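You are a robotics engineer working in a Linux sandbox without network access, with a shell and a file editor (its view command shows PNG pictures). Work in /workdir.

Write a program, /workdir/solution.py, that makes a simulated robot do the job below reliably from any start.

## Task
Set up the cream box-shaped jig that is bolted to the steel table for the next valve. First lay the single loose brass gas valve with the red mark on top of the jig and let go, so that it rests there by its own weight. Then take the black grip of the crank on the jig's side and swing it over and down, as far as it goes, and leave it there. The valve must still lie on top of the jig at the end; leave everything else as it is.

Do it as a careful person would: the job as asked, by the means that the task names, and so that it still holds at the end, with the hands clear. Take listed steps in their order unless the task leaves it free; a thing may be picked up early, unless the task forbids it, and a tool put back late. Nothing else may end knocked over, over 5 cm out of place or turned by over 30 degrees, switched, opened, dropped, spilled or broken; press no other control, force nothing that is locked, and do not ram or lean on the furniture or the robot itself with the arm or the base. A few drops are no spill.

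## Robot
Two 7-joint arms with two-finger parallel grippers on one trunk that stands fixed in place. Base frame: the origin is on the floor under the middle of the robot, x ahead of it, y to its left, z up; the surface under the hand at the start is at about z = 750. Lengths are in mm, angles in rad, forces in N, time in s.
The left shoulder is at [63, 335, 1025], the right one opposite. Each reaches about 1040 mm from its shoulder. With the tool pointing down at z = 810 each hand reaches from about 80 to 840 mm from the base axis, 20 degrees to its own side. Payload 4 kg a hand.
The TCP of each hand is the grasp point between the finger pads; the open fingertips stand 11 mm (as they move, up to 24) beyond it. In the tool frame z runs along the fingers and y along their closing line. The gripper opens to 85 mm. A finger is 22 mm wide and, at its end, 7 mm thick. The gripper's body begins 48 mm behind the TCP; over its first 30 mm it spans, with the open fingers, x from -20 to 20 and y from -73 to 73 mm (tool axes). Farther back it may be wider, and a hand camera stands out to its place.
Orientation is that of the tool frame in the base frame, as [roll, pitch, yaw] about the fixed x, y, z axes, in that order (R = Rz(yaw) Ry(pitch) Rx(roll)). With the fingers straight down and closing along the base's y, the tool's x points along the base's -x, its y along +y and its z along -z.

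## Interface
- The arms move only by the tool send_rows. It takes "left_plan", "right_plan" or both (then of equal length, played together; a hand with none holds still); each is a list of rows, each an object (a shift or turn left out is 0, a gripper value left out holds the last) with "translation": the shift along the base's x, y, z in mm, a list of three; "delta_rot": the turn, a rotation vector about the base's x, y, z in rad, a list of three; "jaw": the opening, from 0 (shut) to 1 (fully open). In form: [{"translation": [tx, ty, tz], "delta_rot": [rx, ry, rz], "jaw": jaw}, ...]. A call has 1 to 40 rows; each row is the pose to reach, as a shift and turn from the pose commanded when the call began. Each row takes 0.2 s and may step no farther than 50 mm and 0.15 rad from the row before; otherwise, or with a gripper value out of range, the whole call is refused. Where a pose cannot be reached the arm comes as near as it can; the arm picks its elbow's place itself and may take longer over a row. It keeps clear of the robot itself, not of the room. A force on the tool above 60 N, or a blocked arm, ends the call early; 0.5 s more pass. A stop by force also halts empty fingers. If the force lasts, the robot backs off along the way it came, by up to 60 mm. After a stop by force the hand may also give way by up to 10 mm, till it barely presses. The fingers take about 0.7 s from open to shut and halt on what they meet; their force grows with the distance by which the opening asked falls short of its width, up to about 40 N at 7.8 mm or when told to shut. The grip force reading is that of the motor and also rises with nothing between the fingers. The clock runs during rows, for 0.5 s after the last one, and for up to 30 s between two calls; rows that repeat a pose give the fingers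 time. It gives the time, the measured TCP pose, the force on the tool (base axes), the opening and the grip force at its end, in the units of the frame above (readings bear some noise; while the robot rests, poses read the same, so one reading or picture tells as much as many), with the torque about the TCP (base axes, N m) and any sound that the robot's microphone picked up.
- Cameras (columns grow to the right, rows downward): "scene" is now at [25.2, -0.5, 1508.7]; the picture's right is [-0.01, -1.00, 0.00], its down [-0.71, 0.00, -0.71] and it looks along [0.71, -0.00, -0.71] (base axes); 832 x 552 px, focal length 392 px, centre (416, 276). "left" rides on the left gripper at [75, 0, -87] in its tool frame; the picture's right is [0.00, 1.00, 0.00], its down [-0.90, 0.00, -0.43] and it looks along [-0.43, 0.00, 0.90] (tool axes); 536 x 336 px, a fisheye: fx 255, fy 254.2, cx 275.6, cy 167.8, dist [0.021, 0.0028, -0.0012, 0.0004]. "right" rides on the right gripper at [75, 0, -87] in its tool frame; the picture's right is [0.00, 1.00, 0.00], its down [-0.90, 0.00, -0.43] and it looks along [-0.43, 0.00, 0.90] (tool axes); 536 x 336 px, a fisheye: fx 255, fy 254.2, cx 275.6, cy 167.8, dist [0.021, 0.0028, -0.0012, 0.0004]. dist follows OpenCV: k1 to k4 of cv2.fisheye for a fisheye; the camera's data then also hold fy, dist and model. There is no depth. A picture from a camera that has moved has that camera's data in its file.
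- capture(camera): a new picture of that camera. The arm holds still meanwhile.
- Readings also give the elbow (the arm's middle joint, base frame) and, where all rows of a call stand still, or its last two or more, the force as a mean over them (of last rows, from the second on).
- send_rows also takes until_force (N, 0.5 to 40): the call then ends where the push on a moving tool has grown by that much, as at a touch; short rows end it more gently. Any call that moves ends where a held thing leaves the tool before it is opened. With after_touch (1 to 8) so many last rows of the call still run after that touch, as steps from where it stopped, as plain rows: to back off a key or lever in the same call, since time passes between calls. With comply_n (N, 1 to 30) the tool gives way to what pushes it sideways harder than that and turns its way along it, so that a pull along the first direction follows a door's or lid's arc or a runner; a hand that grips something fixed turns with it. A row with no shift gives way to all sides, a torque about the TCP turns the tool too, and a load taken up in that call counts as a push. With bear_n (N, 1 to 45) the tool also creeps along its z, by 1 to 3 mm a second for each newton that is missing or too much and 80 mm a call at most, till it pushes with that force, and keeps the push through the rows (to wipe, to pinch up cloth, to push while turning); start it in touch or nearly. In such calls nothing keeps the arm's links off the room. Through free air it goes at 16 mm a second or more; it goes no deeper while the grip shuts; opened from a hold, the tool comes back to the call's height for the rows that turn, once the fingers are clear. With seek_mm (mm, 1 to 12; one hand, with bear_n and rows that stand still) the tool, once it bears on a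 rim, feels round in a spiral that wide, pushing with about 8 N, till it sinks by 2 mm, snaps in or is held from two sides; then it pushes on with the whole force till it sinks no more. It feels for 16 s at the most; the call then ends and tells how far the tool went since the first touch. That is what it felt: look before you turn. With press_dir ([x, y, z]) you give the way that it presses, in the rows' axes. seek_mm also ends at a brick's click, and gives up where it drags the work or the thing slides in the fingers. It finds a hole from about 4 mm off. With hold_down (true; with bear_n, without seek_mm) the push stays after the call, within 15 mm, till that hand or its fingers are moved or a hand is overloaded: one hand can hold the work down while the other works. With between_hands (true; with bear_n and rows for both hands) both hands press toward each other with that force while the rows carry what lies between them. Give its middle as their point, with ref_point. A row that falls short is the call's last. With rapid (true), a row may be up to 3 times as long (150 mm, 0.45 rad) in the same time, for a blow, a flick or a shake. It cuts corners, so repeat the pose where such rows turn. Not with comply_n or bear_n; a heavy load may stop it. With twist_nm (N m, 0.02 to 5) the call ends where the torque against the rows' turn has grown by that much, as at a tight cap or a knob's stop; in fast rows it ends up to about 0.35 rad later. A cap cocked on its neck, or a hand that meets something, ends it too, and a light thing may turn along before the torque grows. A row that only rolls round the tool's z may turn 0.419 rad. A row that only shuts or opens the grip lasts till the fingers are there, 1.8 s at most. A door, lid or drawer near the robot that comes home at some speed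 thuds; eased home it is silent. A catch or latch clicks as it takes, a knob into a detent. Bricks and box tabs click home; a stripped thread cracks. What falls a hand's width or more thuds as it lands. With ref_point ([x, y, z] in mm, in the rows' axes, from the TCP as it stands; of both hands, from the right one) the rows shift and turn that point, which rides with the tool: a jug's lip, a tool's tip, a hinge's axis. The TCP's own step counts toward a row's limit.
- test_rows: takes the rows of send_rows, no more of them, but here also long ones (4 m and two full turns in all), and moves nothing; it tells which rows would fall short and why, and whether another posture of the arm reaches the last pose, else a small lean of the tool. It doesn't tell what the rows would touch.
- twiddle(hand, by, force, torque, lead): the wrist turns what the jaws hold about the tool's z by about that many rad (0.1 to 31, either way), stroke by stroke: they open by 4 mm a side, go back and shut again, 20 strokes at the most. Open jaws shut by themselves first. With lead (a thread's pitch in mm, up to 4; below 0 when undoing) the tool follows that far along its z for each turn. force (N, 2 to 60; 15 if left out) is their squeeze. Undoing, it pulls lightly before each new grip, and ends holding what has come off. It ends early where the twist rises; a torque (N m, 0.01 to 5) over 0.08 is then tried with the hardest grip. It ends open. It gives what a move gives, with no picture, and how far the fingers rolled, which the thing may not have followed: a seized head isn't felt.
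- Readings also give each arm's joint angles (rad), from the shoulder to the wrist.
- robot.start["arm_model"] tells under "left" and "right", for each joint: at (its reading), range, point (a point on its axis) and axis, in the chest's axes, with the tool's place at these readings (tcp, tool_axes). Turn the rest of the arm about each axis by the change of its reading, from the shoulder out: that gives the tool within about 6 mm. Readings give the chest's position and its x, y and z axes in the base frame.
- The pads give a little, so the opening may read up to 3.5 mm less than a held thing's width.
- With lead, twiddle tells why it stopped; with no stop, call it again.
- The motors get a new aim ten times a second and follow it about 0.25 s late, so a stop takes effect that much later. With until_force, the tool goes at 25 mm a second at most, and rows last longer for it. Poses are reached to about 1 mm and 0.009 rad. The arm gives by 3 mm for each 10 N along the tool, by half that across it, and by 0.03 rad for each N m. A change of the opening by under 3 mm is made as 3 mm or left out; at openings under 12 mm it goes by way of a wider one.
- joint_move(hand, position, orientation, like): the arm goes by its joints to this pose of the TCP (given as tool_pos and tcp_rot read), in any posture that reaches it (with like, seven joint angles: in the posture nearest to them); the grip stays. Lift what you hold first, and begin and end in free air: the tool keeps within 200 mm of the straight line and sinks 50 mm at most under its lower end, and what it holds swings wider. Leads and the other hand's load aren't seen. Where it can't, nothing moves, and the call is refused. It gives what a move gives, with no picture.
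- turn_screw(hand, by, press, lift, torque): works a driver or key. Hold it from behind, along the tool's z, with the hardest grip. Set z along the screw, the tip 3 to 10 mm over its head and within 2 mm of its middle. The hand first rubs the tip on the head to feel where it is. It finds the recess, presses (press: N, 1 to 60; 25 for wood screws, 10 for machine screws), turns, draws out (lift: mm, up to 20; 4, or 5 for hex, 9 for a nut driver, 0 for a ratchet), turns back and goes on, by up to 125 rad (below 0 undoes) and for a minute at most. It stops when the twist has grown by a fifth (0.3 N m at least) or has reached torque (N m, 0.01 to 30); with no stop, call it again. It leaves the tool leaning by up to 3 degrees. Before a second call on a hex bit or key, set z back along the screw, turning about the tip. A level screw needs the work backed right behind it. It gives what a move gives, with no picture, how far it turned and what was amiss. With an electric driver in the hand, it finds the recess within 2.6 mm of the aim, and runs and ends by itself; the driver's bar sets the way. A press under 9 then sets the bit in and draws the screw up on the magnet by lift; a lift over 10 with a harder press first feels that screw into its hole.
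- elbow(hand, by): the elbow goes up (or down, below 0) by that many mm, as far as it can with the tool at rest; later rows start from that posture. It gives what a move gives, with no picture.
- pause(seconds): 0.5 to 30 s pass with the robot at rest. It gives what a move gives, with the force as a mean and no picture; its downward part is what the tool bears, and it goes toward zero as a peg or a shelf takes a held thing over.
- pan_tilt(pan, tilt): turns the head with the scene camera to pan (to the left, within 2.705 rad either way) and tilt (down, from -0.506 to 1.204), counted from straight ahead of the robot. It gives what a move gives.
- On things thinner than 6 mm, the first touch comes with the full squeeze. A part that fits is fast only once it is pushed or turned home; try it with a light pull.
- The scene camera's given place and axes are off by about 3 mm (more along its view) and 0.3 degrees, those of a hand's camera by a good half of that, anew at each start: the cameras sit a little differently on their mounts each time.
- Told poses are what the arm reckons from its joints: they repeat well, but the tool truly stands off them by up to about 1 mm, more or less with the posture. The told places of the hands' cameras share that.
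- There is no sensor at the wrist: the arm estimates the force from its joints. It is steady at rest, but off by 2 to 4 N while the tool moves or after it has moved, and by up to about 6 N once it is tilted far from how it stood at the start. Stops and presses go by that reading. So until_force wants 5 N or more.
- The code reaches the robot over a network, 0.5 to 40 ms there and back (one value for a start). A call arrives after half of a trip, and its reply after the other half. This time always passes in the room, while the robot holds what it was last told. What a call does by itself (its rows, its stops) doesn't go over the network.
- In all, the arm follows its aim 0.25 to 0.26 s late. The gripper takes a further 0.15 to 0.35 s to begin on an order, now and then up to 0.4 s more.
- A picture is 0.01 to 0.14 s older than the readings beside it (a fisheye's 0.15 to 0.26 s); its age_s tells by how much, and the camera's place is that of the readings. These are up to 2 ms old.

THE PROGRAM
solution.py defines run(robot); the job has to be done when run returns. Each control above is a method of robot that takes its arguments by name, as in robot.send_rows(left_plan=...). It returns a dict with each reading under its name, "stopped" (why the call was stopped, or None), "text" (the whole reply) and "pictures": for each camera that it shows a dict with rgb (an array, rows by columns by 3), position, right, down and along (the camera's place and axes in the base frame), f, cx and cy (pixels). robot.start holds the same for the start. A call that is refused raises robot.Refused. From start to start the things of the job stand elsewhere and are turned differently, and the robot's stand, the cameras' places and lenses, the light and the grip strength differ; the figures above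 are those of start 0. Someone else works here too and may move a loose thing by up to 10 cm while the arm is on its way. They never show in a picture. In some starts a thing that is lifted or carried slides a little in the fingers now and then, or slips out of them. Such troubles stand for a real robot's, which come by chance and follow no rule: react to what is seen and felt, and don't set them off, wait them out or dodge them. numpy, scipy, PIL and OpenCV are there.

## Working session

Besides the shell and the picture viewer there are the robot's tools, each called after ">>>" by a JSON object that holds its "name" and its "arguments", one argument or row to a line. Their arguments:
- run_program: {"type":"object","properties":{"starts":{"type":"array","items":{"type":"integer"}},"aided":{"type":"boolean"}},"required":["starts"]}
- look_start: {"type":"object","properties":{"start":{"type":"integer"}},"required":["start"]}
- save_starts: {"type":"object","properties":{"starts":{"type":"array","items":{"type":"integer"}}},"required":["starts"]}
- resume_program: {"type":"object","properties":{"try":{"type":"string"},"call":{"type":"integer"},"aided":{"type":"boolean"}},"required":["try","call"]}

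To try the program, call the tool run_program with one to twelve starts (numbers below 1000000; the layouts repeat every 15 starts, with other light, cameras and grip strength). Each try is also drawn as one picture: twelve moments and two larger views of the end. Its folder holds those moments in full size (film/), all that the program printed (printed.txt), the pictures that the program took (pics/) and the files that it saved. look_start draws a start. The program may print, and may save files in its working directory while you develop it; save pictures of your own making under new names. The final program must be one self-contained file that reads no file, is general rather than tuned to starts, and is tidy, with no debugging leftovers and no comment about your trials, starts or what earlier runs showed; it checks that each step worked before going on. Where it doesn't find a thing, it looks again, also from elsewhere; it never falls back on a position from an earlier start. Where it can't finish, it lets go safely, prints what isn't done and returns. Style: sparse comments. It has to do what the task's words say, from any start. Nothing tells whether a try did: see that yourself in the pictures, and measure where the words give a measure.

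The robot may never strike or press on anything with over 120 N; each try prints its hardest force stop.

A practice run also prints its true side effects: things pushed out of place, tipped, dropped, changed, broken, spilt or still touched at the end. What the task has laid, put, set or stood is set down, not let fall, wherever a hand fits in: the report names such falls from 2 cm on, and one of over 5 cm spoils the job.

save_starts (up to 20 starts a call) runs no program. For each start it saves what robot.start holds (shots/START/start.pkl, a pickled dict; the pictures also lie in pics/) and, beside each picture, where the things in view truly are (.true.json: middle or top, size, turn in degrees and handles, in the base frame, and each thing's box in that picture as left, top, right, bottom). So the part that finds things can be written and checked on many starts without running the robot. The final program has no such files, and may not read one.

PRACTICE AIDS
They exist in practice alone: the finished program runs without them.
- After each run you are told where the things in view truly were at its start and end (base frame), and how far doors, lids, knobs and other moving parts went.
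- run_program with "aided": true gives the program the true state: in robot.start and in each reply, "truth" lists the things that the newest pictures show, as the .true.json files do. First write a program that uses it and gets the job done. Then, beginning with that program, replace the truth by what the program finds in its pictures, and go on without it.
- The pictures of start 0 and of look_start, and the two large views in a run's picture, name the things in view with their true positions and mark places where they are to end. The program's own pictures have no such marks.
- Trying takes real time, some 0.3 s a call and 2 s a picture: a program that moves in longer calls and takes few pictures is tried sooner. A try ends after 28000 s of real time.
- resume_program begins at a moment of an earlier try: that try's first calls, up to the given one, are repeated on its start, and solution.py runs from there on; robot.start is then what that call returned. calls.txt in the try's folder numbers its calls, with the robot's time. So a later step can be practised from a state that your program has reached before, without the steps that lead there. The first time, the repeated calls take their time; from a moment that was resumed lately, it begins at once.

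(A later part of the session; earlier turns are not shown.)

>>> {"name": "run_program", "arguments": {
  "starts": [32,34,38,39,41,47,49,53,54,56,62,64],
  "aided": true
}}

```text
start 32: the program ran to its end; ended at 144 s after 75 calls; force stops 0; side effects: none; picture: runs/014_start32/film.png
truly, at the start (base frame, mm): red-dot gas valve middle [783.0, 15.0, 763.0], turned -10.0 degrees; bolted assembly jig middle [656.0, 270.0, 858.0], turned 0.0 degrees; assembly jig crank middle [715.0, 152.0, 912.0], turned to -0.0 degrees (shut 0.0, open 100.0); air screwdriver middle [494.0, 14.0, 766.0], turned 15.0 degrees; table fan blades middle [410.0, 670.0, 1089.0], turned to -0.0 degrees (shut 0.0, open 360.0); table fan middle [410.0, 683.0, 1015.0], turned 0.0 degrees
truly, at the end (base frame, mm): red-dot gas valve middle [613.0, 249.0, 968.0], turned 46.0 degrees; bolted assembly jig middle [656.0, 270.0, 858.0], turned 0.0 degrees; assembly jig crank middle [815.0, 188.0, 876.0], turned to 100.0 degrees (shut 0.0, open 100.0); five-valve manifold middle [564.0, -569.0, 806.0], turned 72.0 degrees; five-valve manifold middle [625.0, -615.0, 806.0], turned 73.0 degrees
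truly, parts that move: assembly jig crank turns from 0 (shut) to 100 (open) degrees: -0 at the start, -0 to 100 on the way, 100 at the end; table fan blades turns from 0 (shut) to 360 (open) degrees: -0 at the start, -0 to -0 on the way, -0 at the end

start 34: the program ran to its end; ended at 147 s after 72 calls; force stops 0; side effects: none; picture: runs/014_start34/film.png
truly, at the start (base frame, mm): red-dot gas valve middle [752.0, -125.0, 763.0], turned -24.0 degrees; bolted assembly jig middle [706.0, 120.0, 858.0], turned 0.0 degrees; assembly jig crank middle [765.0, 2.0, 912.0], turned to -0.0 degrees (shut 0.0, open 100.0); table fan blades middle [460.0, 520.0, 1089.0], turned to -0.0 degrees (shut 0.0, open 360.0); table fan middle [460.0, 533.0, 1015.0], turned 0.0 degrees
truly, at the end (base frame, mm): red-dot gas valve middle [671.0, 98.0, 968.0], turned 35.0 degrees; bolted assembly jig middle [706.0, 120.0, 858.0], turned 0.0 degrees; assembly jig crank middle [864.0, 38.0, 877.0], turned to 99.9 degrees (shut 0.0, open 100.0); five-valve manifold middle [614.0, -719.0, 806.0], turned 72.0 degrees; table fan blades middle [460.0, 520.0, 1089.0], turned to -0.0 degrees (shut 0.0, open 360.0)
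truly, parts that move: assembly jig crank turns from 0 (shut) to 100 (open) degrees: -0 at the start, -0 to 99.9 on the way, 99.9 at the end; table fan blades turns from 0 (shut) to 360 (open) degrees: -0 at the start, -0 to -0 on the way, -0 at the end

start 38: the program ran to its end; ended at 142 s after 71 calls; force stops 0; side effects: none; picture: runs/014_start38/film.png
truly, at the start (base frame, mm): red-dot gas valve middle [785.0, -186.0, 763.0], turned 99.0 degrees; bolted assembly jig middle [706.0, 70.0, 858.0], turned 0.0 degrees; assembly jig crank middle [765.0, -48.0, 912.0], turned to -0.0 degrees (shut 0.0, open 100.0); table fan blades middle [460.0, 470.0, 1089.0], turned to -0.0 degrees (shut 0.0, open 360.0); table fan middle [460.0, 483.0, 1015.0], turned 0.0 degrees; air screwdriver middle [544.0, -186.0, 766.0], turned 15.0 degrees
truly, at the end (base frame, mm): red-dot gas valve middle [657.0, 52.0, 968.0], turned 33.0 degrees; bolted assembly jig middle [706.0, 70.0, 858.0], turned 0.0 degrees; assembly jig crank middle [865.0, -12.0, 876.0], turned to 100.0 degrees (shut 0.0, open 100.0); table fan blades middle [460.0, 470.0, 1089.0], turned to -0.0 degrees (shut 0.0, open 360.0); table fan middle [460.0, 483.0, 1015.0], turned 0.0 degrees; five-valve manifold middle [614.0, -769.0, 806.0], turned 72.0 degrees
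truly, parts that move: assembly jig crank turns from 0 (shut) to 100 (open) degrees: -0 at the start, -0 to 100 on the way, 100 at the end; table fan blades turns from 0 (shut) to 360 (open) degrees: -0 at the start, -0 to -0 on the way, -0 at the end

start 39: the program ran to its end; ended at 141 s after 74 calls; force stops 0; side effects: none; picture: runs/014_start39/film.png
truly, at the start (base frame, mm): red-dot gas valve middle [810.0, -128.0, 763.0], turned -168.0 degrees; bolted assembly jig middle [706.0, 120.0, 858.0], turned 0.0 degrees; assembly jig crank middle [765.0, 2.0, 912.0], turned to -0.0 degrees (shut 0.0, open 100.0); table fan blades middle [460.0, 520.0, 1089.0], turned to -0.0 degrees (shut 0.0, open 360.0); table fan middle [460.0, 533.0, 1015.0], turned 0.0 degrees
truly, at the end (base frame, mm): red-dot gas valve middle [668.0, 100.0, 968.0], turned -145.0 degrees; bolted assembly jig middle [706.0, 120.0, 858.0], turned 0.0 degrees; assembly jig crank middle [865.0, 38.0, 876.0], turned to 100.0 degrees (shut 0.0, open 100.0); five-valve manifold middle [614.0, -719.0, 806.0], turned 72.0 degrees; table fan blades middle [460.0, 520.0, 1089.0], turned to -0.0 degrees (shut 0.0, open 360.0)
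truly, parts that move: assembly jig crank turns from 0 (shut) to 100 (open) degrees: -0 at the start, -0 to 100 on the way, 100 at the end; table fan blades turns from 0 (shut) to 360 (open) degrees: -0 at the start, -0 to -0 on the way, -0 at the end

start 41: the program ran to its end; ended at 134 s after 68 calls; force stops 0; side effects: none; picture: runs/014_start41/film.png
truly, at the start (base frame, mm): red-dot gas valve middle [393.0, -337.0, 763.0], turned -21.0 degrees; bolted assembly jig middle [706.0, 70.0, 858.0], turned 0.0 degrees; assembly jig crank middle [765.0, -48.0, 912.0], turned to -0.0 degrees (shut 0.0, open 100.0); table fan blades middle [460.0, 470.0, 1089.0], turned to -0.0 degrees (shut 0.0, open 360.0); table fan middle [460.0, 483.0, 1015.0], turned 0.0 degrees; air screwdriver middle [544.0, -186.0, 766.0], turned 15.0 degrees
truly, at the end (base frame, mm): red-dot gas valve middle [668.0, 52.0, 968.0], turned 32.0 degrees; bolted assembly jig middle [706.0, 70.0, 858.0], turned 0.0 degrees; assembly jig crank middle [865.0, -12.0, 876.0], turned to 100.0 degrees (shut 0.0, open 100.0); table fan blades middle [460.0, 470.0, 1089.0], turned to -0.0 degrees (shut 0.0, open 360.0); table fan middle [460.0, 483.0, 1015.0], turned 0.0 degrees; five-valve manifold middle [614.0, -769.0, 806.0], turned 72.0 degrees
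truly, parts that move: assembly jig crank turns from 0 (shut) to 100 (open) degrees: -0 at the start, -0 to 100 on the way, 100 at the end; table fan blades turns from 0 (shut) to 360 (open) degrees: -0 at the start, -0 to -0 on the way, -0 at the end

start 47: the program ran to its end; ended at 146 s after 74 calls; force stops 0; side effects: none; picture: runs/014_start47/film.png
truly, at the start (base frame, mm): red-dot gas valve middle [783.0, 15.0, 763.0], turned -10.0 degrees; bolted assembly jig middle [656.0, 270.0, 858.0], turned 0.0 degrees; assembly jig crank middle [715.0, 152.0, 912.0], turned to -0.0 degrees (shut 0.0, open 100.0); five-valve manifold middle [564.0, -569.0, 806.0], turned 72.0 degrees; five-valve manifold middle [625.0, -615.0, 806.0], turned 73.0 degrees; table fan blades middle [410.0, 670.0, 1089.0], turned to -0.0 degrees (shut 0.0, open 360.0); five-valve manifold middle [696.0, -629.0, 806.0], turned 74.0 degrees; table fan middle [410.0, 683.0, 1015.0], turned 0.0 degrees
truly, at the end (base frame, mm): red-dot gas valve middle [614.0, 231.0, 968.0], turned 46.0 degrees; bolted assembly jig middle [656.0, 270.0, 858.0], turned 0.0 degrees; assembly jig crank middle [815.0, 188.0, 876.0], turned to 100.0 degrees (shut 0.0, open 100.0); five-valve manifold middle [564.0, -569.0, 806.0], turned 72.0 degrees; five-valve manifold middle [625.0, -615.0, 806.0], turned 73.0 degrees
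truly, parts that move: assembly jig crank turns from 0 (shut) to 100 (open) degrees: -0 at the start, -0 to 100 on the way, 100 at the end; table fan blades turns from 0 (shut) to 360 (open) degrees: -0 at the start, -0 to -0 on the way, -0 at the end

start 49: the program ran to its end; ended at 134 s after 70 calls; force stops 0; side effects: none; picture: runs/014_start49/film.png
truly, at the start (base frame, mm): red-dot gas valve middle [752.0, -125.0, 763.0], turned -24.0 degrees; bolted assembly jig middle [706.0, 120.0, 858.0], turned 0.0 degrees; assembly jig crank middle [765.0, 2.0, 912.0], turned to -0.0 degrees (shut 0.0, open 100.0); table fan blades middle [460.0, 520.0, 1089.0], turned to -0.0 degrees (shut 0.0, open 360.0); air screwdriver middle [544.0, -136.0, 766.0], turned 15.0 degrees; table fan middle [460.0, 533.0, 1015.0], turned 0.0 degrees
truly, at the end (base frame, mm): red-dot gas valve middle [666.0, 100.0, 968.0], turned 36.0 degrees; bolted assembly jig middle [706.0, 120.0, 858.0], turned 0.0 degrees; assembly jig crank middle [864.0, 38.0, 877.0], turned to 99.7 degrees (shut 0.0, open 100.0); five-valve manifold middle [614.0, -719.0, 806.0], turned 72.0 degrees; table fan blades middle [460.0, 520.0, 1089.0], turned to -0.0 degrees (shut 0.0, open 360.0)
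truly, parts that move: assembly jig crank turns from 0 (shut) to 100 (open) degrees: -0 at the start, -0 to 99.7 on the way, 99.7 at the end; table fan blades turns from 0 (shut) to 360 (open) degrees: -0 at the start, -0 to -0 on the way, -0 at the end

start 53: the program ran to its end; ended at 165 s after 87 calls; force stops 0; side effects: none; picture: runs/014_start53/film.png
truly, at the start (base frame, mm): red-dot gas valve middle [785.0, -186.0, 763.0], turned 99.0 degrees; bolted assembly jig middle [706.0, 70.0, 858.0], turned 0.0 degrees; assembly jig crank middle [765.0, -48.0, 912.0], turned to -0.0 degrees (shut 0.0, open 100.0); table fan blades middle [460.0, 470.0, 1089.0], turned to -0.0 degrees (shut 0.0, open 360.0); table fan middle [460.0, 483.0, 1015.0], turned 0.0 degrees; air screwdriver middle [544.0, -186.0, 766.0], turned 15.0 degrees
truly, at the end (base frame, mm): red-dot gas valve middle [664.0, 53.0, 968.0], turned 33.0 degrees; bolted assembly jig middle [706.0, 70.0, 858.0], turned 0.0 degrees; assembly jig crank middle [865.0, -12.0, 876.0], turned to 100.0 degrees (shut 0.0, open 100.0); table fan blades middle [460.0, 470.0, 1089.0], turned to -0.0 degrees (shut 0.0, open 360.0); table fan middle [460.0, 483.0, 1015.0], turned 0.0 degrees; five-valve manifold middle [614.0, -769.0, 806.0], turned 72.0 degrees
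truly, parts that move: assembly jig crank turns from 0 (shut) to 100 (open) degrees: -0 at the start, -0 to 100 on the way, 100 at the end; table fan blades turns from 0 (shut) to 360 (open) degrees: -0 at the start, -0 to -0 on the way, -0 at the end
  > take_valve None

start 54: the program ran to its end; ended at 135 s after 69 calls; force stops 0; side effects: none; picture: runs/014_start54/film.png
truly, at the start (base frame, mm): red-dot gas valve middle [810.0, -128.0, 763.0], turned -168.0 degrees; bolted assembly jig middle [706.0, 120.0, 858.0], turned 0.0 degrees; assembly jig crank middle [765.0, 2.0, 912.0], turned to -0.0 degrees (shut 0.0, open 100.0); table fan blades middle [460.0, 520.0, 1089.0], turned to -0.0 degrees (shut 0.0, open 360.0); table fan middle [460.0, 533.0, 1015.0], turned 0.0 degrees; air screwdriver middle [544.0, -136.0, 766.0], turned 15.0 degrees
truly, at the end (base frame, mm): red-dot gas valve middle [669.0, 100.0, 968.0], turned -144.0 degrees; bolted assembly jig middle [706.0, 120.0, 858.0], turned 0.0 degrees; assembly jig crank middle [865.0, 38.0, 876.0], turned to 100.0 degrees (shut 0.0, open 100.0); five-valve manifold middle [614.0, -719.0, 806.0], turned 72.0 degrees; table fan blades middle [460.0, 520.0, 1089.0], turned to -0.0 degrees (shut 0.0, open 360.0)
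truly, parts that move: assembly jig crank turns from 0 (shut) to 100 (open) degrees: -0 at the start, -0 to 100 on the way, 100 at the end; table fan blades turns from 0 (shut) to 360 (open) degrees: -0 at the start, -0 to -0 on the way, -0 at the end

start 56: the program ran to its end; ended at 238 s after 137 calls; force stops 0; side effects: none; picture: runs/014_start56/film.png
truly, at the start (base frame, mm): red-dot gas valve middle [393.0, -337.0, 763.0], turned -21.0 degrees; bolted assembly jig middle [706.0, 70.0, 858.0], turned 0.0 degrees; assembly jig crank middle [765.0, -48.0, 912.0], turned to -0.0 degrees (shut 0.0, open 100.0); air screwdriver middle [544.0, -186.0, 766.0], turned 15.0 degrees; table fan blades middle [460.0, 470.0, 1089.0], turned to -0.0 degrees (shut 0.0, open 360.0); table fan middle [460.0, 483.0, 1015.0], turned 0.0 degrees
truly, at the end (base frame, mm): red-dot gas valve middle [664.0, 48.0, 968.0], turned 32.0 degrees; bolted assembly jig middle [706.0, 70.0, 858.0], turned 0.0 degrees; assembly jig crank middle [865.0, -12.0, 876.0], turned to 100.0 degrees (shut 0.0, open 100.0); table fan blades middle [460.0, 470.0, 1089.0], turned to -0.0 degrees (shut 0.0, open 360.0); table fan middle [460.0, 483.0, 1015.0], turned 0.0 degrees; five-valve manifold middle [614.0, -769.0, 806.0], turned 72.0 degrees
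truly, parts that move: assembly jig crank turns from 0 (shut) to 100 (open) degrees: -0 at the start, -0 to 100 on the way, 100 at the end; table fan blades turns from 0 (shut) to 360 (open) degrees: -0 at the start, -0 to -0 on the way, -0 at the end
test right hand would fall short: row 14 (row 14: joint 6, 7 at its end (1 is at the shoulder); short by 2.0 mm and 1.449 rad; another posture of the 
  > lay_valve False
  > take_valve None
  > take_valve None

start 62: the program ran to its end; ended at 144 s after 75 calls; force stops 0; side effects: none; picture: runs/014_start62/film.png
truly, at the start (base frame, mm): red-dot gas valve middle [783.0, 15.0, 763.0], turned -10.0 degrees; bolted assembly jig middle [656.0, 270.0, 858.0], turned 0.0 degrees; assembly jig crank middle [715.0, 152.0, 912.0], turned to -0.0 degrees (shut 0.0, open 100.0); air screwdriver middle [494.0, 14.0, 766.0], turned 15.0 degrees
truly, at the end (base frame, mm): red-dot gas valve middle [616.0, 248.0, 968.0], turned 46.0 degrees; bolted assembly jig middle [656.0, 270.0, 858.0], turned 0.0 degrees; assembly jig crank middle [815.0, 188.0, 876.0], turned to 100.0 degrees (shut 0.0, open 100.0); five-valve manifold middle [564.0, -569.0, 806.0], turned 72.0 degrees; five-valve manifold middle [625.0, -615.0, 806.0], turned 73.0 degrees
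truly, parts that move: assembly jig crank turns from 0 (shut) to 100 (open) degrees: -0 at the start, -0 to 100 on the way, 100 at the end

start 64: the program ran to its end; ended at 165 s after 88 calls; force stops 0; side effects: none; picture: runs/014_start64/film.png
truly, at the start (base frame, mm): red-dot gas valve middle [752.0, -125.0, 763.0], turned -24.0 degrees; bolted assembly jig middle [706.0, 120.0, 858.0], turned 0.0 degrees; assembly jig crank middle [765.0, 2.0, 912.0], turned to -0.0 degrees (shut 0.0, open 100.0); table fan blades middle [460.0, 520.0, 1089.0], turned to -0.0 degrees (shut 0.0, open 360.0); table fan middle [460.0, 533.0, 1015.0], turned 0.0 degrees
truly, at the end (base frame, mm): red-dot gas valve middle [672.0, 100.0, 968.0], turned -144.0 degrees; bolted assembly jig middle [706.0, 120.0, 858.0], turned 0.0 degrees; assembly jig crank middle [865.0, 38.0, 876.0], turned to 100.0 degrees (shut 0.0, open 100.0); five-valve manifold middle [614.0, -719.0, 806.0], turned 72.0 degrees; table fan blades middle [460.0, 520.0, 1089.0], turned to -0.0 degrees (shut 0.0, open 360.0)
truly, parts that move: assembly jig crank turns from 0 (shut) to 100 (open) degrees: -0 at the start, -0 to 100 on the way, 100 at the end; table fan blades turns from 0 (shut) to 360 (open) degrees: -0 at the start, -0 to -0 on the way, -0 at the end
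  > travel False
  > lay_valve False
```

```bash
cd /workdir; ls; cat build.sh; wc -l src/*.py; cat src/a_model.py src/b_vision.py
```

```text
__pycache__
build.sh
calib.py
dev.py
kin.py
pics
runs
shots
solution.py
src
src_v1
start0
t_scene.py
t_scene2.py
t_valve.py
tab.py
test_plan.py
#!/bin/bash
cd /workdir
cat src/a_model.py src/b_vision.py src/c_motion.py src/d_job.py > solution.py
if [ -n "$1" ]; then
cat >> solution.py <<X
DEV_FUNCS=[n for n in ('find_jig','fit_jig','see_valve','crowded','find_crank','plan_grasp') if n in globals()]
DEV_METHODS=[n for n in ('find_valve','take_valve','lay_valve','inspect_top','stroke','swing_crank','travel','set_down','bring_valve') if hasattr(Job,n)]
X
cat src/z_dev.py >> solution.py
[ -n "$2" ] && cat $2 >> solution.py
fi
python3 -m py_compile solution.py
  150 src/a_model.py
  209 src/b_vision.py
  193 src/c_motion.py
  263 src/d_job.py
   49 src/z_dev.py
  864 total
"""Lay the red-marked valve on the jig, then swing the jig's crank over to its stop."""
import itertools

import cv2
import numpy as np
from scipy import ndimage
from scipy.optimize import minimize
from scipy.spatial.transform import Rotation

UP = np.array([0.0, 0.0, 1.0])
FINGERS_DOWN = np.diag([-1.0, 1.0, -1.0])
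TABLE = 750.0

# Jig frame: origin in the middle of the top plate, x toward the dark pad, y along the crank's axis.
TOP = TABLE + 205.0
PLATE = np.array([165.0, 105.0])
PLATE_THICKNESS = 8.0
PAD = np.array([[28.0, -43.0, 0.0], [160.0, 77.0, 12.0]])
PIVOT = np.array([61.0, -118.0, -105.0])
GRIP_FROM_PIVOT = np.array([-85.0, -56.0, 140.0])
GRIP_ENDS = (-30.0, 50.0)
GRIP_RADIUS = 11.0
SPOTS = ((-35.0, 0.0), (-50.0, -20.0), (-70.0, -35.0), (-95.0, -45.0))

# Valve: lengths along its axis from the middle of the body, toward the nozzle.
VALVE_HEIGHT = 26.0
# Spindle, collar, flange, body and nozzle: from, to, half width and depth of yellow.
VALVE_PARTS = ((-44.0, -28.0, 3.5, 0.25), (-28.0, -21.0, 8.0, 0.08), (-21.0, -17.0, 14.0, 0.22),
               (-17.0, 19.0, 12.5, 0.08), (19.0, 36.0, 6.5, 0.25))
TINT_NOISE = 0.015

HAND_LENGTH = 310.0
WRIST_RANGE = (275.0, 720.0)
FULL_OPENING = 85.0
VALVE_OPENING = 44.0
NARROW_OPENING = 36.0
CRANK_OPENING = 64.0
CARRY_HEIGHT = 42.0
READY_WITHIN = 14.0
MAX_ROWS = 40

# Joint angles that pick a posture: at rest, and beside the jig with the wrist bent down or up.
AT_REST = [-0.8, 0.3, 0.0, 1.4, 0.0, 1.5, 1.6]
WRIST_DOWN = [0.0, 0.3, -0.5, 1.7, 0.1, 0.7, 0.0]
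WRIST_UP = [-0.2, 0.7, -1.0, 2.1, -0.5, -1.2, -0.5]


class Stuck(Exception):
    """A step cannot be finished."""


def turn(vector):
    return Rotation.from_rotvec(vector).as_matrix()


def heading(angle):
    return np.array([np.cos(angle), np.sin(angle), 0.0])


def azimuth(vector):
    return np.arctan2(vector[1], vector[0])


def wrap(angle):
    return (angle + np.pi) % (2 * np.pi) - np.pi


def leaning(direction, lean):
    """Tool axes with the fingers leaning from straight down toward a heading, camera on top."""
    x = heading(direction) * np.cos(lean) + UP * np.sin(lean)
    z = heading(direction) * np.sin(lean) - UP * np.cos(lean)
    return np.column_stack([x, np.cross(z, x), z])


# A pose is [x, y, z, lean about x, lean about y, yaw]; the yaw is unwrapped, as the wrist's is.
def pose_of(position, axes, yaw_near):
    normal = np.cross(-UP, axes[:, 2])
    sine = np.linalg.norm(normal)
    lean = normal / max(sine, 1e-9) * np.arctan2(sine, -axes[2, 2])
    yaw = azimuth((turn(-lean) @ axes @ FINGERS_DOWN)[:, 0])
    return np.r_[position, lean[:2], yaw_near + wrap(yaw - yaw_near)]


def axes_of(pose):
    zero = np.zeros(pose.shape[:-1] + (1,))
    lean = turn(np.concatenate([pose[..., 3:5], zero], -1))
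    return lean @ turn(pose[..., 5:] * UP) @ FINGERS_DOWN


def shifted(pose, shift):
    return pose + np.r_[shift, 0, 0, 0]


def backed(pose, distance):
    return shifted(pose, -distance * axes_of(pose)[:, 2])


def between(corners, step=30.0, swing=0.11):
    """Poses along straight legs, without the first corner."""
    legs = []
    for a, b in zip(corners, corners[1:]):
        d = b - a
        count = max(np.linalg.norm(d[:3]) / step, (np.linalg.norm(d[3:5]) + abs(d[5])) / swing)
        legs.append(np.linspace(a, b, int(count) + 2)[1:])
    return np.vstack(legs)


def segment_distance(points, a, b):
    t = np.clip((points - a) @ (b - a) / ((b - a) @ (b - a)), 0, 1)
    return np.linalg.norm(points - a - t[..., None] * (b - a), axis=-1)


def box_distance(points, low, high):
    return np.linalg.norm(points - np.clip(points, low, high), axis=-1)


class Jig:
    def __init__(self, x, y, yaw, crank=0.0):
        self.origin, self.yaw, self.crank = np.array([x, y, TOP]), yaw, crank
        self.axes = turn(UP * yaw)
        self.ahead, self.left = self.axes[:, 0], self.axes[:, 1]

    def at(self, local):
        return self.origin + np.asarray(local, float) @ self.axes.T

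    def local(self, points):
        return (points - self.origin) @ self.axes

    def covers(self, point, margin=0.0):
        return bool(np.all(np.abs(self.local(point)[:2]) < PLATE - margin))

    def hides(self, point, eye):
        return self.covers(eye + (point - eye) * (TOP - eye[2]) / (point[2] - eye[2]))

    def grip(self, angle):
        return self.at(PIVOT + turn([0, angle, 0]) @ GRIP_FROM_PIVOT)

    def crank_angle_at(self, point):
        arm = self.local(point) - PIVOT
        return np.arctan2(arm[0], arm[2]) - np.arctan2(GRIP_FROM_PIVOT[0], GRIP_FROM_PIVOT[2])

    def distance(self, points):
        local = self.local(points)
        body = box_distance(local, np.r_[-PLATE, TABLE - TOP], np.r_[PLATE, 0])
        tip, root = (self.grip(self.crank) + end * self.left for end in GRIP_ENDS)
        grip = segment_distance(points, tip, root) - GRIP_RADIUS
        arm = segment_distance(points, root, self.at(PIVOT)) - 20
        return np.min([body, box_distance(local, *PAD), grip, arm], axis=0)


class View:
    """A white-balanced picture with its camera."""

    def __init__(self, picture, gain):
        self.picture = picture
        self.position = np.array(picture["position"], float)
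        self.axes = np.column_stack([picture[name] for name in ("right", "down", "along")])
        self.centre = np.array([picture["cx"], picture["cy"]])
        self.focal = np.array([picture["f"], picture.get("fy", picture["f"])])
        self.rgb = (picture["rgb"] * gain).astype(np.float32)
        red, green, blue = self.rgb.transpose(2, 0, 1)
        self.grey = self.rgb.mean(2)
        self.redness = (red - green - np.abs(green - blue)) / (red + 25)
        self.yellow = np.minimum(red, green) - blue - np.maximum(red - 1.25 * green, 0)
        self.tint = np.clip(self.yellow / (self.grey + 20), -0.03, 0.3)

    def project(self, points):
        local = (points - self.position) @ self.axes
        radius = np.linalg.norm(local[..., :2], axis=-1) + 1e-9
        angle = np.arctan2(radius, local[..., 2])
        if self.picture.get("model") == "fisheye":
            bent = angle * np.polyval([*self.picture["dist"][::-1], 1], angle ** 2)
        else:
            bent = np.tan(np.minimum(angle, 1.5))
        return self.centre + self.focal * local[..., :2] * (bent / radius)[..., None]

    def sample(self, image, points):
        """The image's values at a two-dimensional array of points; NaN outside the picture."""
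        pixels = self.project(points).astype(np.float32)
        return cv2.remap(image, pixels[..., 0], pixels[..., 1], cv2.INTER_LINEAR,
                         borderValue=(np.nan,) * 3)


def white_balance(picture):
    """Channel gains that make the steel, which fills most of the picture, grey."""
    pixels = picture["rgb"].reshape(-1, 3).astype(float)
    pixels = pixels[(pixels.min(1) > 70) & (pixels.max(1) < 240)]
    if len(pixels) < 500:
        return np.ones(3)
    return 1 / np.median(pixels / pixels.mean(1, keepdims=True), axis=0)


def plane(middle, half_size, pitch):
    """A level grid of points; rows run along y and columns along x."""
    half_x, half_y = np.broadcast_to(half_size, 2)
    x, y = np.meshgrid(np.arange(-half_x, half_x + 0.1, pitch), np.arange(-half_y, half_y + 0.1, pitch))
    return np.stack([x, y, np.zeros_like(x)], -1) + middle


def on_pad(local):
    return np.all((local[..., :2] > PAD[0, :2]) & (local[..., :2] < PAD[1, :2]), -1)


def find_jig(view):
    """Match the cream plate, with its dark pad, over the whole workplace."""
    grid = plane([700, 100, TOP], (520, 680), 5)
    cream = np.nan_to_num(view.sample(view.yellow, grid))
    cream = np.clip(cream, 0, max(np.percentile(cream, 98.5), 10))
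    patch = plane([0, 0, 0], 220, 5)
    best = (0.0, None)
    for yaw in np.radians(range(0, 360, 4)):
        local = patch @ turn(UP * yaw)
        template = np.all(np.abs(local[..., :2]) < PLATE, -1) & ~on_pad(local)
        match = cv2.matchTemplate(cream, template.astype(np.float32), cv2.TM_CCOEFF_NORMED)
        _, score, _, (column, row) = cv2.minMaxLoc(match)
        if score > best[0]:
            best = (score, Jig(*grid[row + len(patch) // 2, column + len(patch) // 2, :2], wrap(yaw)))
    return fit_jig(view, best[1]) if best[0] > 0.55 else None


def fit_jig(view, jig):
    """Refine the jig's place on the plate's outline; None if no outline is there."""
    along = np.linspace(-0.93, 0.93, 40)
    edges = [(np.c_[along * PLATE[0], np.full(40, side * PLATE[1])], (0, side)) for side in (-1, 1)]
    edges += [(np.c_[np.full(40, side * PLATE[0]), along * PLATE[1]], (side, 0)) for side in (-1, 1)]
    points = np.vstack([edge for edge, _ in edges])
    normals = np.repeat([normal for _, normal in edges], 40, axis=0)
    bare = ~on_pad(points - 12 * normals)
    points, normals = (np.c_[array, np.zeros(len(array))][bare] for array in (points, normals))
    facing = np.sum((jig.local(view.position) - points) * normals, axis=1) > 0
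    points[facing, 2] -= PLATE_THICKNESS
    level = np.nanmedian(view.sample(view.yellow, jig.at(plane([-60, 0, 0], 70, 5))))
    if not level > 8:
        return None
    cream = np.clip(view.yellow / level, 0.25, 0.75) * 2

    def misfit(params, band):
        trial = Jig(params[0], params[1], params[2] / 150)
        offsets = np.linspace(0.1, 1, 6)[:, None, None] * band * normals
        inside, outside = (view.sample(cream, trial.at(points + way * offsets)) for way in (-1, 1))
        return -np.nan_to_num(inside - outside).mean()

    params = np.r_[jig.origin[:2], jig.yaw * 150]
    for band in (20, 6):
        simplex = params + np.vstack([np.zeros(3), np.eye(3) * band / 3])
        fit = minimize(misfit, params, args=(band,), method="Nelder-Mead",
                       options={"initial_simplex": simplex, "xatol": 0.05})
        params = fit.x
    return Jig(params[0], params[1], params[2] / 150, jig.crank) if fit.fun < -0.3 else None


def red_marks(view, middle, half_size, pitch):
    """Places in a level plane that have a red patch of the mark's size over them, reddest first."""
    grid = plane(middle, half_size, pitch)
    redness = np.nan_to_num(view.sample(view.redness, grid + UP * VALVE_HEIGHT / 2))
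    labels, _ = ndimage.label(redness > 0.17)
    marks = []
    for label, box in enumerate(ndimage.find_objects(labels), 1):
        values = np.where(labels[box] == label, redness[box], 0)
        core = values > 0.55 * values.max()
        if 35 < core.sum() * pitch ** 2 < 450 and max(values.shape) * pitch < 45:
            marks.append((values.max(), grid[box][core].mean(0)))
    return [place for _, place in sorted(marks, key=lambda mark: -mark[0])]


def detail(image, fine, coarse):
    return cv2.GaussianBlur(image, (0, 0), fine) - cv2.GaussianBlur(image, (0, 0), coarse)


def new_things(view, earlier, middle, half_size):
    """Places in a level plane where something lies that the earlier view lacks, plainest first."""
    grid = plane(middle, half_size, 2.5)
    now, then = (detail(np.sqrt(np.nan_to_num(v.sample(v.rgb, grid)) + 10), 0.8, 4) for v in (view, earlier))
    fresh = cv2.GaussianBlur(np.minimum(np.abs(now - then), np.abs(now)).mean(2), (0, 0), 6)
    peaks = (fresh == ndimage.maximum_filter(fresh, 31)) & (fresh > 0.2)
    return list(grid[peaks][np.argsort(-fresh[peaks])])


def valve_pattern(local, ground):
    """The tints expected around a valve, less their mean, and the window in which they count."""
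    x, y = local[..., 0], np.abs(local[..., 1])
    pattern = np.full(x.shape, ground)
    for start, end, half_width, tint in VALVE_PARTS:
        depth = np.minimum(np.minimum(x - start, end - x), half_width - y)
        pattern += (tint - ground) * np.clip(depth / 2 + 0.5, 0, 1)
    window = ((x + 4) / 52) ** 2 + (y / 26) ** 2 < 1
    pattern = (pattern - pattern[window].mean()) * window
    return (pattern / np.linalg.norm(pattern)).astype(np.float32), window.astype(np.float32)


def match_valve(view, near, radius, ground):
    """The middle and yaw that look most like the valve, whichever of its sides is up."""
    grid, patch = plane(near, radius + 56, 2.0), plane([0, 0, 0], 56, 2.0)
    tint = np.nan_to_num(view.sample(view.tint, grid), nan=ground)
    inner = (slice(len(patch) // 2, -(len(patch) // 2)),) * 2
    best = (-np.inf, near, 0.0)
    for yaw in np.radians(range(0, 360, 8)):
        pattern, window = valve_pattern(patch @ turn(UP * yaw), ground)
        total, squares = (cv2.filter2D(tint ** power, -1, window) for power in (1, 2))
        spread = np.maximum(squares - total ** 2 / window.sum(), 0) + window.sum() * TINT_NOISE ** 2
        score = (cv2.filter2D(tint, -1, pattern) / np.sqrt(spread))[inner]
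        if score.max() > best[0]:
            best = (score.max(), grid[inner][np.unravel_index(score.argmax(), score.shape)], yaw)
    return best[1:]


def fit_valve(view, middle, yaw, ground):
    """Refine a match: its likeness from 0 to 1, middle and yaw."""
    local = plane([-4, 0, 0], (52, 26), 1.0)
    pattern, window = valve_pattern(local, ground)

    def misfit(params):
        points = np.r_[params[:2], middle[2]] + local @ turn(UP * params[2] / 30).T
        tint = np.nan_to_num(view.sample(view.tint, points), nan=ground)
        return -np.sum(tint * pattern) / np.sqrt((tint[window > 0].var() + TINT_NOISE ** 2) * window.sum())

    start = np.r_[middle[:2], 30 * yaw]
    simplex = start + np.vstack([np.zeros(3), 2 * np.eye(3)])
    fit = minimize(misfit, start, method="Nelder-Mead", options={"initial_simplex": simplex, "xatol": 0.05})
    return -fit.fun, np.r_[fit.x[:2], middle[2]], wrap(fit.x[2] / 30)


def see_valve(view, near, radius, least=0.72):
    """The valve's middle and yaw, or None; less likeness is asked for at a red mark."""
    around = view.sample(view.tint, plane(near, 70, 5))
    ground = float(np.nanmedian(around)) if np.isfinite(around).any() else 0.0
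    searches = [(mark, 16, 0.55) for mark in red_marks(view, near, radius, 1.0)[:3]]
    for place, reach, needed in searches + [(near, radius, least)]:
        likeness, middle, yaw = fit_valve(view, *match_valve(view, place, reach, ground), ground)
        if likeness > needed:
            return middle, yaw
    return None


def crowded(view, middle, yaw):
    """Whether something lies beside the valve's body, where the fingertips go."""
    local = plane([0, 0, -10], 50, 0.5)
    shade = np.log(np.nan_to_num(view.sample(view.grey, middle + local @ turn(UP * yaw).T)) + 20)
    beside = (np.abs(local[..., 0]) < 15) & (np.abs(np.abs(local[..., 1]) - 25) < 7)
    return bool(np.abs(detail(shade, 1.6, 5))[beside].max() > 0.16)


def find_crank(view, jig):
    """The crank's angle at which the black grip stands out best, or None."""
    angles = np.radians(np.arange(-15, 125, 0.25))
    grips = np.array([jig.grip(angle) for angle in angles])
    across = np.cross(grips - view.position, jig.left)
    across /= np.linalg.norm(across, axis=1, keepdims=True)
    lines = grips[:, None] + np.linspace(-22, 22, 12)[:, None] * jig.left

    def shade(offset):
        return np.log(view.sample(view.grey, lines + offset * across[:, None]) + 15)

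    inside = np.mean([shade(offset) for offset in (-8, -4, 0, 4, 8)], axis=0)
    sides = [np.median((shade(13 * side) + shade(16 * side)) / 2 - inside, axis=1) for side in (-1, 1)]
    score = np.nan_to_num(np.minimum(*sides) + 0.25 * np.add(*sides))
    return angles[score.argmax()] if score.max() > 0.4 else None
```

```bash
cd /workdir; cat src/c_motion.py
```

```text
def hand_spheres(opening, holding):
    """Rows of [x, y, z, radius] in the tool frame that cover the hand, its camera and its load."""
    half = opening / 2
    spheres = [(0, 0, z, 44) for z in (-100, -150, -200, -250)]
    spheres += [(0, 0, -HAND_LENGTH, 54), (78, 0, -98, 30)]
    for side in (-1, 1):
        spheres += [(0, side * (half + 3), 10, 14), (0, side * (half + 8), -14, 16),
                    (0, side * (half + 14), -38, 21), (0, side * 45, -62, 28),
                    (55, side * 28, -155, 28)]
        if holding:
            spheres += [(side * 8, 0, 16 + side * 5, 21), (side * 28, 0, 16 + side * 16, 18)]
    return np.array(spheres, float)


class Arm:
    def __init__(self, robot, side):
        self.robot, self.side, self.state = robot, side, robot.start
        chest = np.array(robot.start["chest position"]), np.array(robot.start["chest axes"])
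        self.shoulder = chest[0] + robot.start["arm_model"][side]["point"][1] @ chest[1]
        self.aim = self.measured()

    def read(self, name):
        return self.state[f"{self.side}_{name}"]

    def bearing(self, position):
        return azimuth(position - self.shoulder)

    def pose(self, position, axes):
        """The pose whose yaw lies within the wrist's range."""
        return pose_of(position, axes, self.bearing(position) - np.pi)

    def measured(self):
        position, joints = np.array(self.read("tool_pos")), self.read("joint angles")
        axes = Rotation.from_euler("xyz", self.read("tcp_rot")).as_matrix()
        return pose_of(position, axes, self.bearing(position) - np.pi + joints[4] + joints[6])

    def wrist(self, poses):
        return poses[..., :3] - HAND_LENGTH * axes_of(poses)[..., 2]

    def stretch(self, poses):
        return np.linalg.norm(self.wrist(poses) - self.shoulder, axis=-1)

    def reaches(self, poses):
        stretch = self.stretch(poses)
        return bool(np.all((stretch > WRIST_RANGE[0]) & (stretch < WRIST_RANGE[1])))

    def clearance(self, poses, jig, opening, holding=False):
        """The least distance of hand and forearm from the jig."""
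        poses = np.atleast_2d(poses)
        spheres = hand_spheres(opening, holding)
        centres = poses[:, None, :3] + spheres[:, :3] @ axes_of(poses).transpose(0, 2, 1)
        wrist = self.wrist(poses)[:, None]
        forearm = wrist + (self.shoulder - wrist) * np.array([0.1, 0.2, 0.3])[:, None]
        return min((jig.distance(centres) - spheres[:, 3]).min(), jig.distance(forearm).min() - 55)

    def plan(self, poses, opening=None):
        jaw = {} if opening is None else {"jaw": opening / FULL_OPENING}
        turns = Rotation.from_matrix(axes_of(np.array(poses)) @ axes_of(self.aim).T).as_rotvec()
        return {f"{self.side}_plan": [
            {"translation": (pose[:3] - self.aim[:3]).tolist(), "delta_rot": vector.tolist(), **jaw}
            for pose, vector in zip(poses, turns)]}

    def can_follow(self, corners):
        poses = between([self.aim, *corners], 90, 0.3)[:MAX_ROWS]
        return "every row is in reach" in self.robot.test_rows(**self.plan(poses))["text"]

    def play(self, poses, opening=None, **options):
        """Send the poses as rows; False where a call was stopped."""
        for first in range(0, len(poses), MAX_ROWS):
            part = poses[first:first + MAX_ROWS]
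            self.state = self.robot.send_rows(**self.plan(part, opening), **options)
            self.aim = self.measured() if self.state["stopped"] else part[-1]
            if self.state["stopped"]:
                return False
        return True

    def change_posture(self, position, axes, joints):
        orientation = Rotation.from_matrix(axes).as_euler("xyz")
        try:
            self.robot.joint_move(hand=self.side, position=position.tolist(),
                                  orientation=orientation.tolist(), like=joints)
        except self.robot.Refused:
            return
        self.rest()
        self.aim = self.measured()

    def rest(self, seconds=0.5):
        self.state = self.robot.pause(seconds=seconds)

    def miss(self, pose):
        off = self.measured() - pose
        return np.linalg.norm(off[:3]) + 50 * np.linalg.norm(np.r_[off[3:5], wrap(off[5])])

    def move(self, *corners, opening=None, step=30.0, swing=0.11, **options):
        """Go through free air along straight legs; True once the hand stands at the last corner."""
        goal = corners[-1]
        for _ in range(2):
            poses = between([self.aim, *corners], step, swing)
            if len(poses) > MAX_ROWS:
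                # Within one call the arm can choose its elbow's place for the whole way.
                poses = between([self.aim, *corners], 45, 0.14)
            if not self.play(poses, opening, **options):
                return False
            if self.miss(goal) > 2.5:
                self.rest(0.7)
            if self.miss(goal) < 3.5:
                return True
            self.aim, corners = self.measured(), [goal]
            if self.miss(goal) > 40:
                break
        return self.miss(goal) < 8

    def set_opening(self, opening):
        self.play([self.aim], opening)
        self.rest()
        return self.read("gripper_width")

    def holds(self):
        return 14 < self.read("gripper_width") < 36 and self.read("finger_force") > 8

    def route(self, goal, jig, opening, holding):
        """The corners of a short way that stays in reach and clear of the jig, or None."""
        start, hub = self.aim, jig.at([-290, -270, 0])
        low, high = sorted((start, goal), key=lambda pose: pose[2])
        ways = [[goal]]
        for share, top in itertools.product((0, 0.3, 0.6, 1), (high[2], TOP + 100)):
            via = low[:2] + share * (hub[:2] - low[:2])
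            way = [np.r_[via, low[2:]], np.r_[via, top, high[3:]]]
            ways.append((way if low is start else way[::-1]) + [goal])
        ends = self.clearance(np.array([start, goal]), jig, opening, holding)
        best, best_cost = None, np.inf
        for way in ways:
            poses = between([start, *way], 15)
            room = self.clearance(poses, jig, opening, holding)
            cost = len(poses) + 3 * max(0, 40 - room) + 200 * (not self.reaches(poses))
            if room > min(ends - 4, 10) and cost < best_cost:
                best, best_cost = way, cost
        return best


def finger_reach(opening):
    """How far the fingertips stand beyond the TCP."""
    return 24 - 13 * (opening / FULL_OPENING) ** 2


def grasp_pose(arm, valve, direction, lean, roll=0.0, opening=VALVE_OPENING):
    """Pads on the valve's flanks, as low as the fingertips can go."""
    axes = turn(heading(direction) * roll) @ leaning(direction, lean)
    corners = np.array([(x, side * (width / 2 + 7), finger_reach(width))
                        for x in (-11, 11) for side in (-1, 1) for width in (22, opening)])
    height = 2.0 - VALVE_HEIGHT / 2 - (corners @ axes[2]).min()
    return arm.pose(valve + axes[:, 2] * height / axes[2, 2], axes)


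def laying_pose(arm, jig, lean):
    """The pose that lays the valve flat, as near the plate's middle as the arm gets, and its rank."""
    for rank, spot in enumerate(SPOTS):
        middle = jig.at([*spot, VALVE_HEIGHT / 2])
        pose = grasp_pose(arm, middle, arm.bearing(middle), lean)
        if arm.reaches(np.array([pose, shifted(pose, CARRY_HEIGHT * UP), backed(pose, 60)])):
            return pose, rank
    return None, len(SPOTS)


def plan_grasp(arm, jig, valve, yaw):
    """The best (grasp, lean, opening) with which the valve can be both taken and laid, or None.

    Near the jig the hand may roll or stand askew; the closing pads then square the valve up.
    """
    ranks = {lean: laying_pose(arm, jig, lean)[1] for lean in np.radians(range(10, 56, 5))}
    options = []
    for (lean, rank), end, roll, skew in itertools.product(
            ranks.items(), (0, np.pi), np.radians(range(-24, 25, 4)), (0, -0.2, 0.2, -0.4, 0.4)):
        direction = yaw + end + skew
        aside = abs(wrap(direction - arm.bearing(valve)))
        cost = 3 * abs(lean - 0.5) + 7 * abs(skew) + 0.3 * (rank + aside) + 8 * max(0, aside - 2.7)
        cost += 8 * abs(roll) + 20 * max(0, abs(roll) - 0.25)
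        if rank < len(SPOTS):
            options.append((cost, direction, lean, roll, VALVE_OPENING + 28 * abs(skew)))
    best, best_cost = None, np.inf
    for cost, direction, lean, roll, opening in sorted(options):
        if cost > best_cost:
            break
        grasp = grasp_pose(arm, valve, direction, lean, roll, opening)
        approach = np.array([backed(grasp, distance) for distance in (60, 30, 0)])
        if arm.reaches(approach):
            room = arm.clearance(approach[:2] if valve[2] > TOP else approach, jig, opening)
            cost += 0.15 * max(0, 28 - room) + 1.5 * (arm.miss(approach[0]) > READY_WITHIN)
            if room > 8 and cost < best_cost:
                best, best_cost = (grasp, lean, opening), cost
    return best
```

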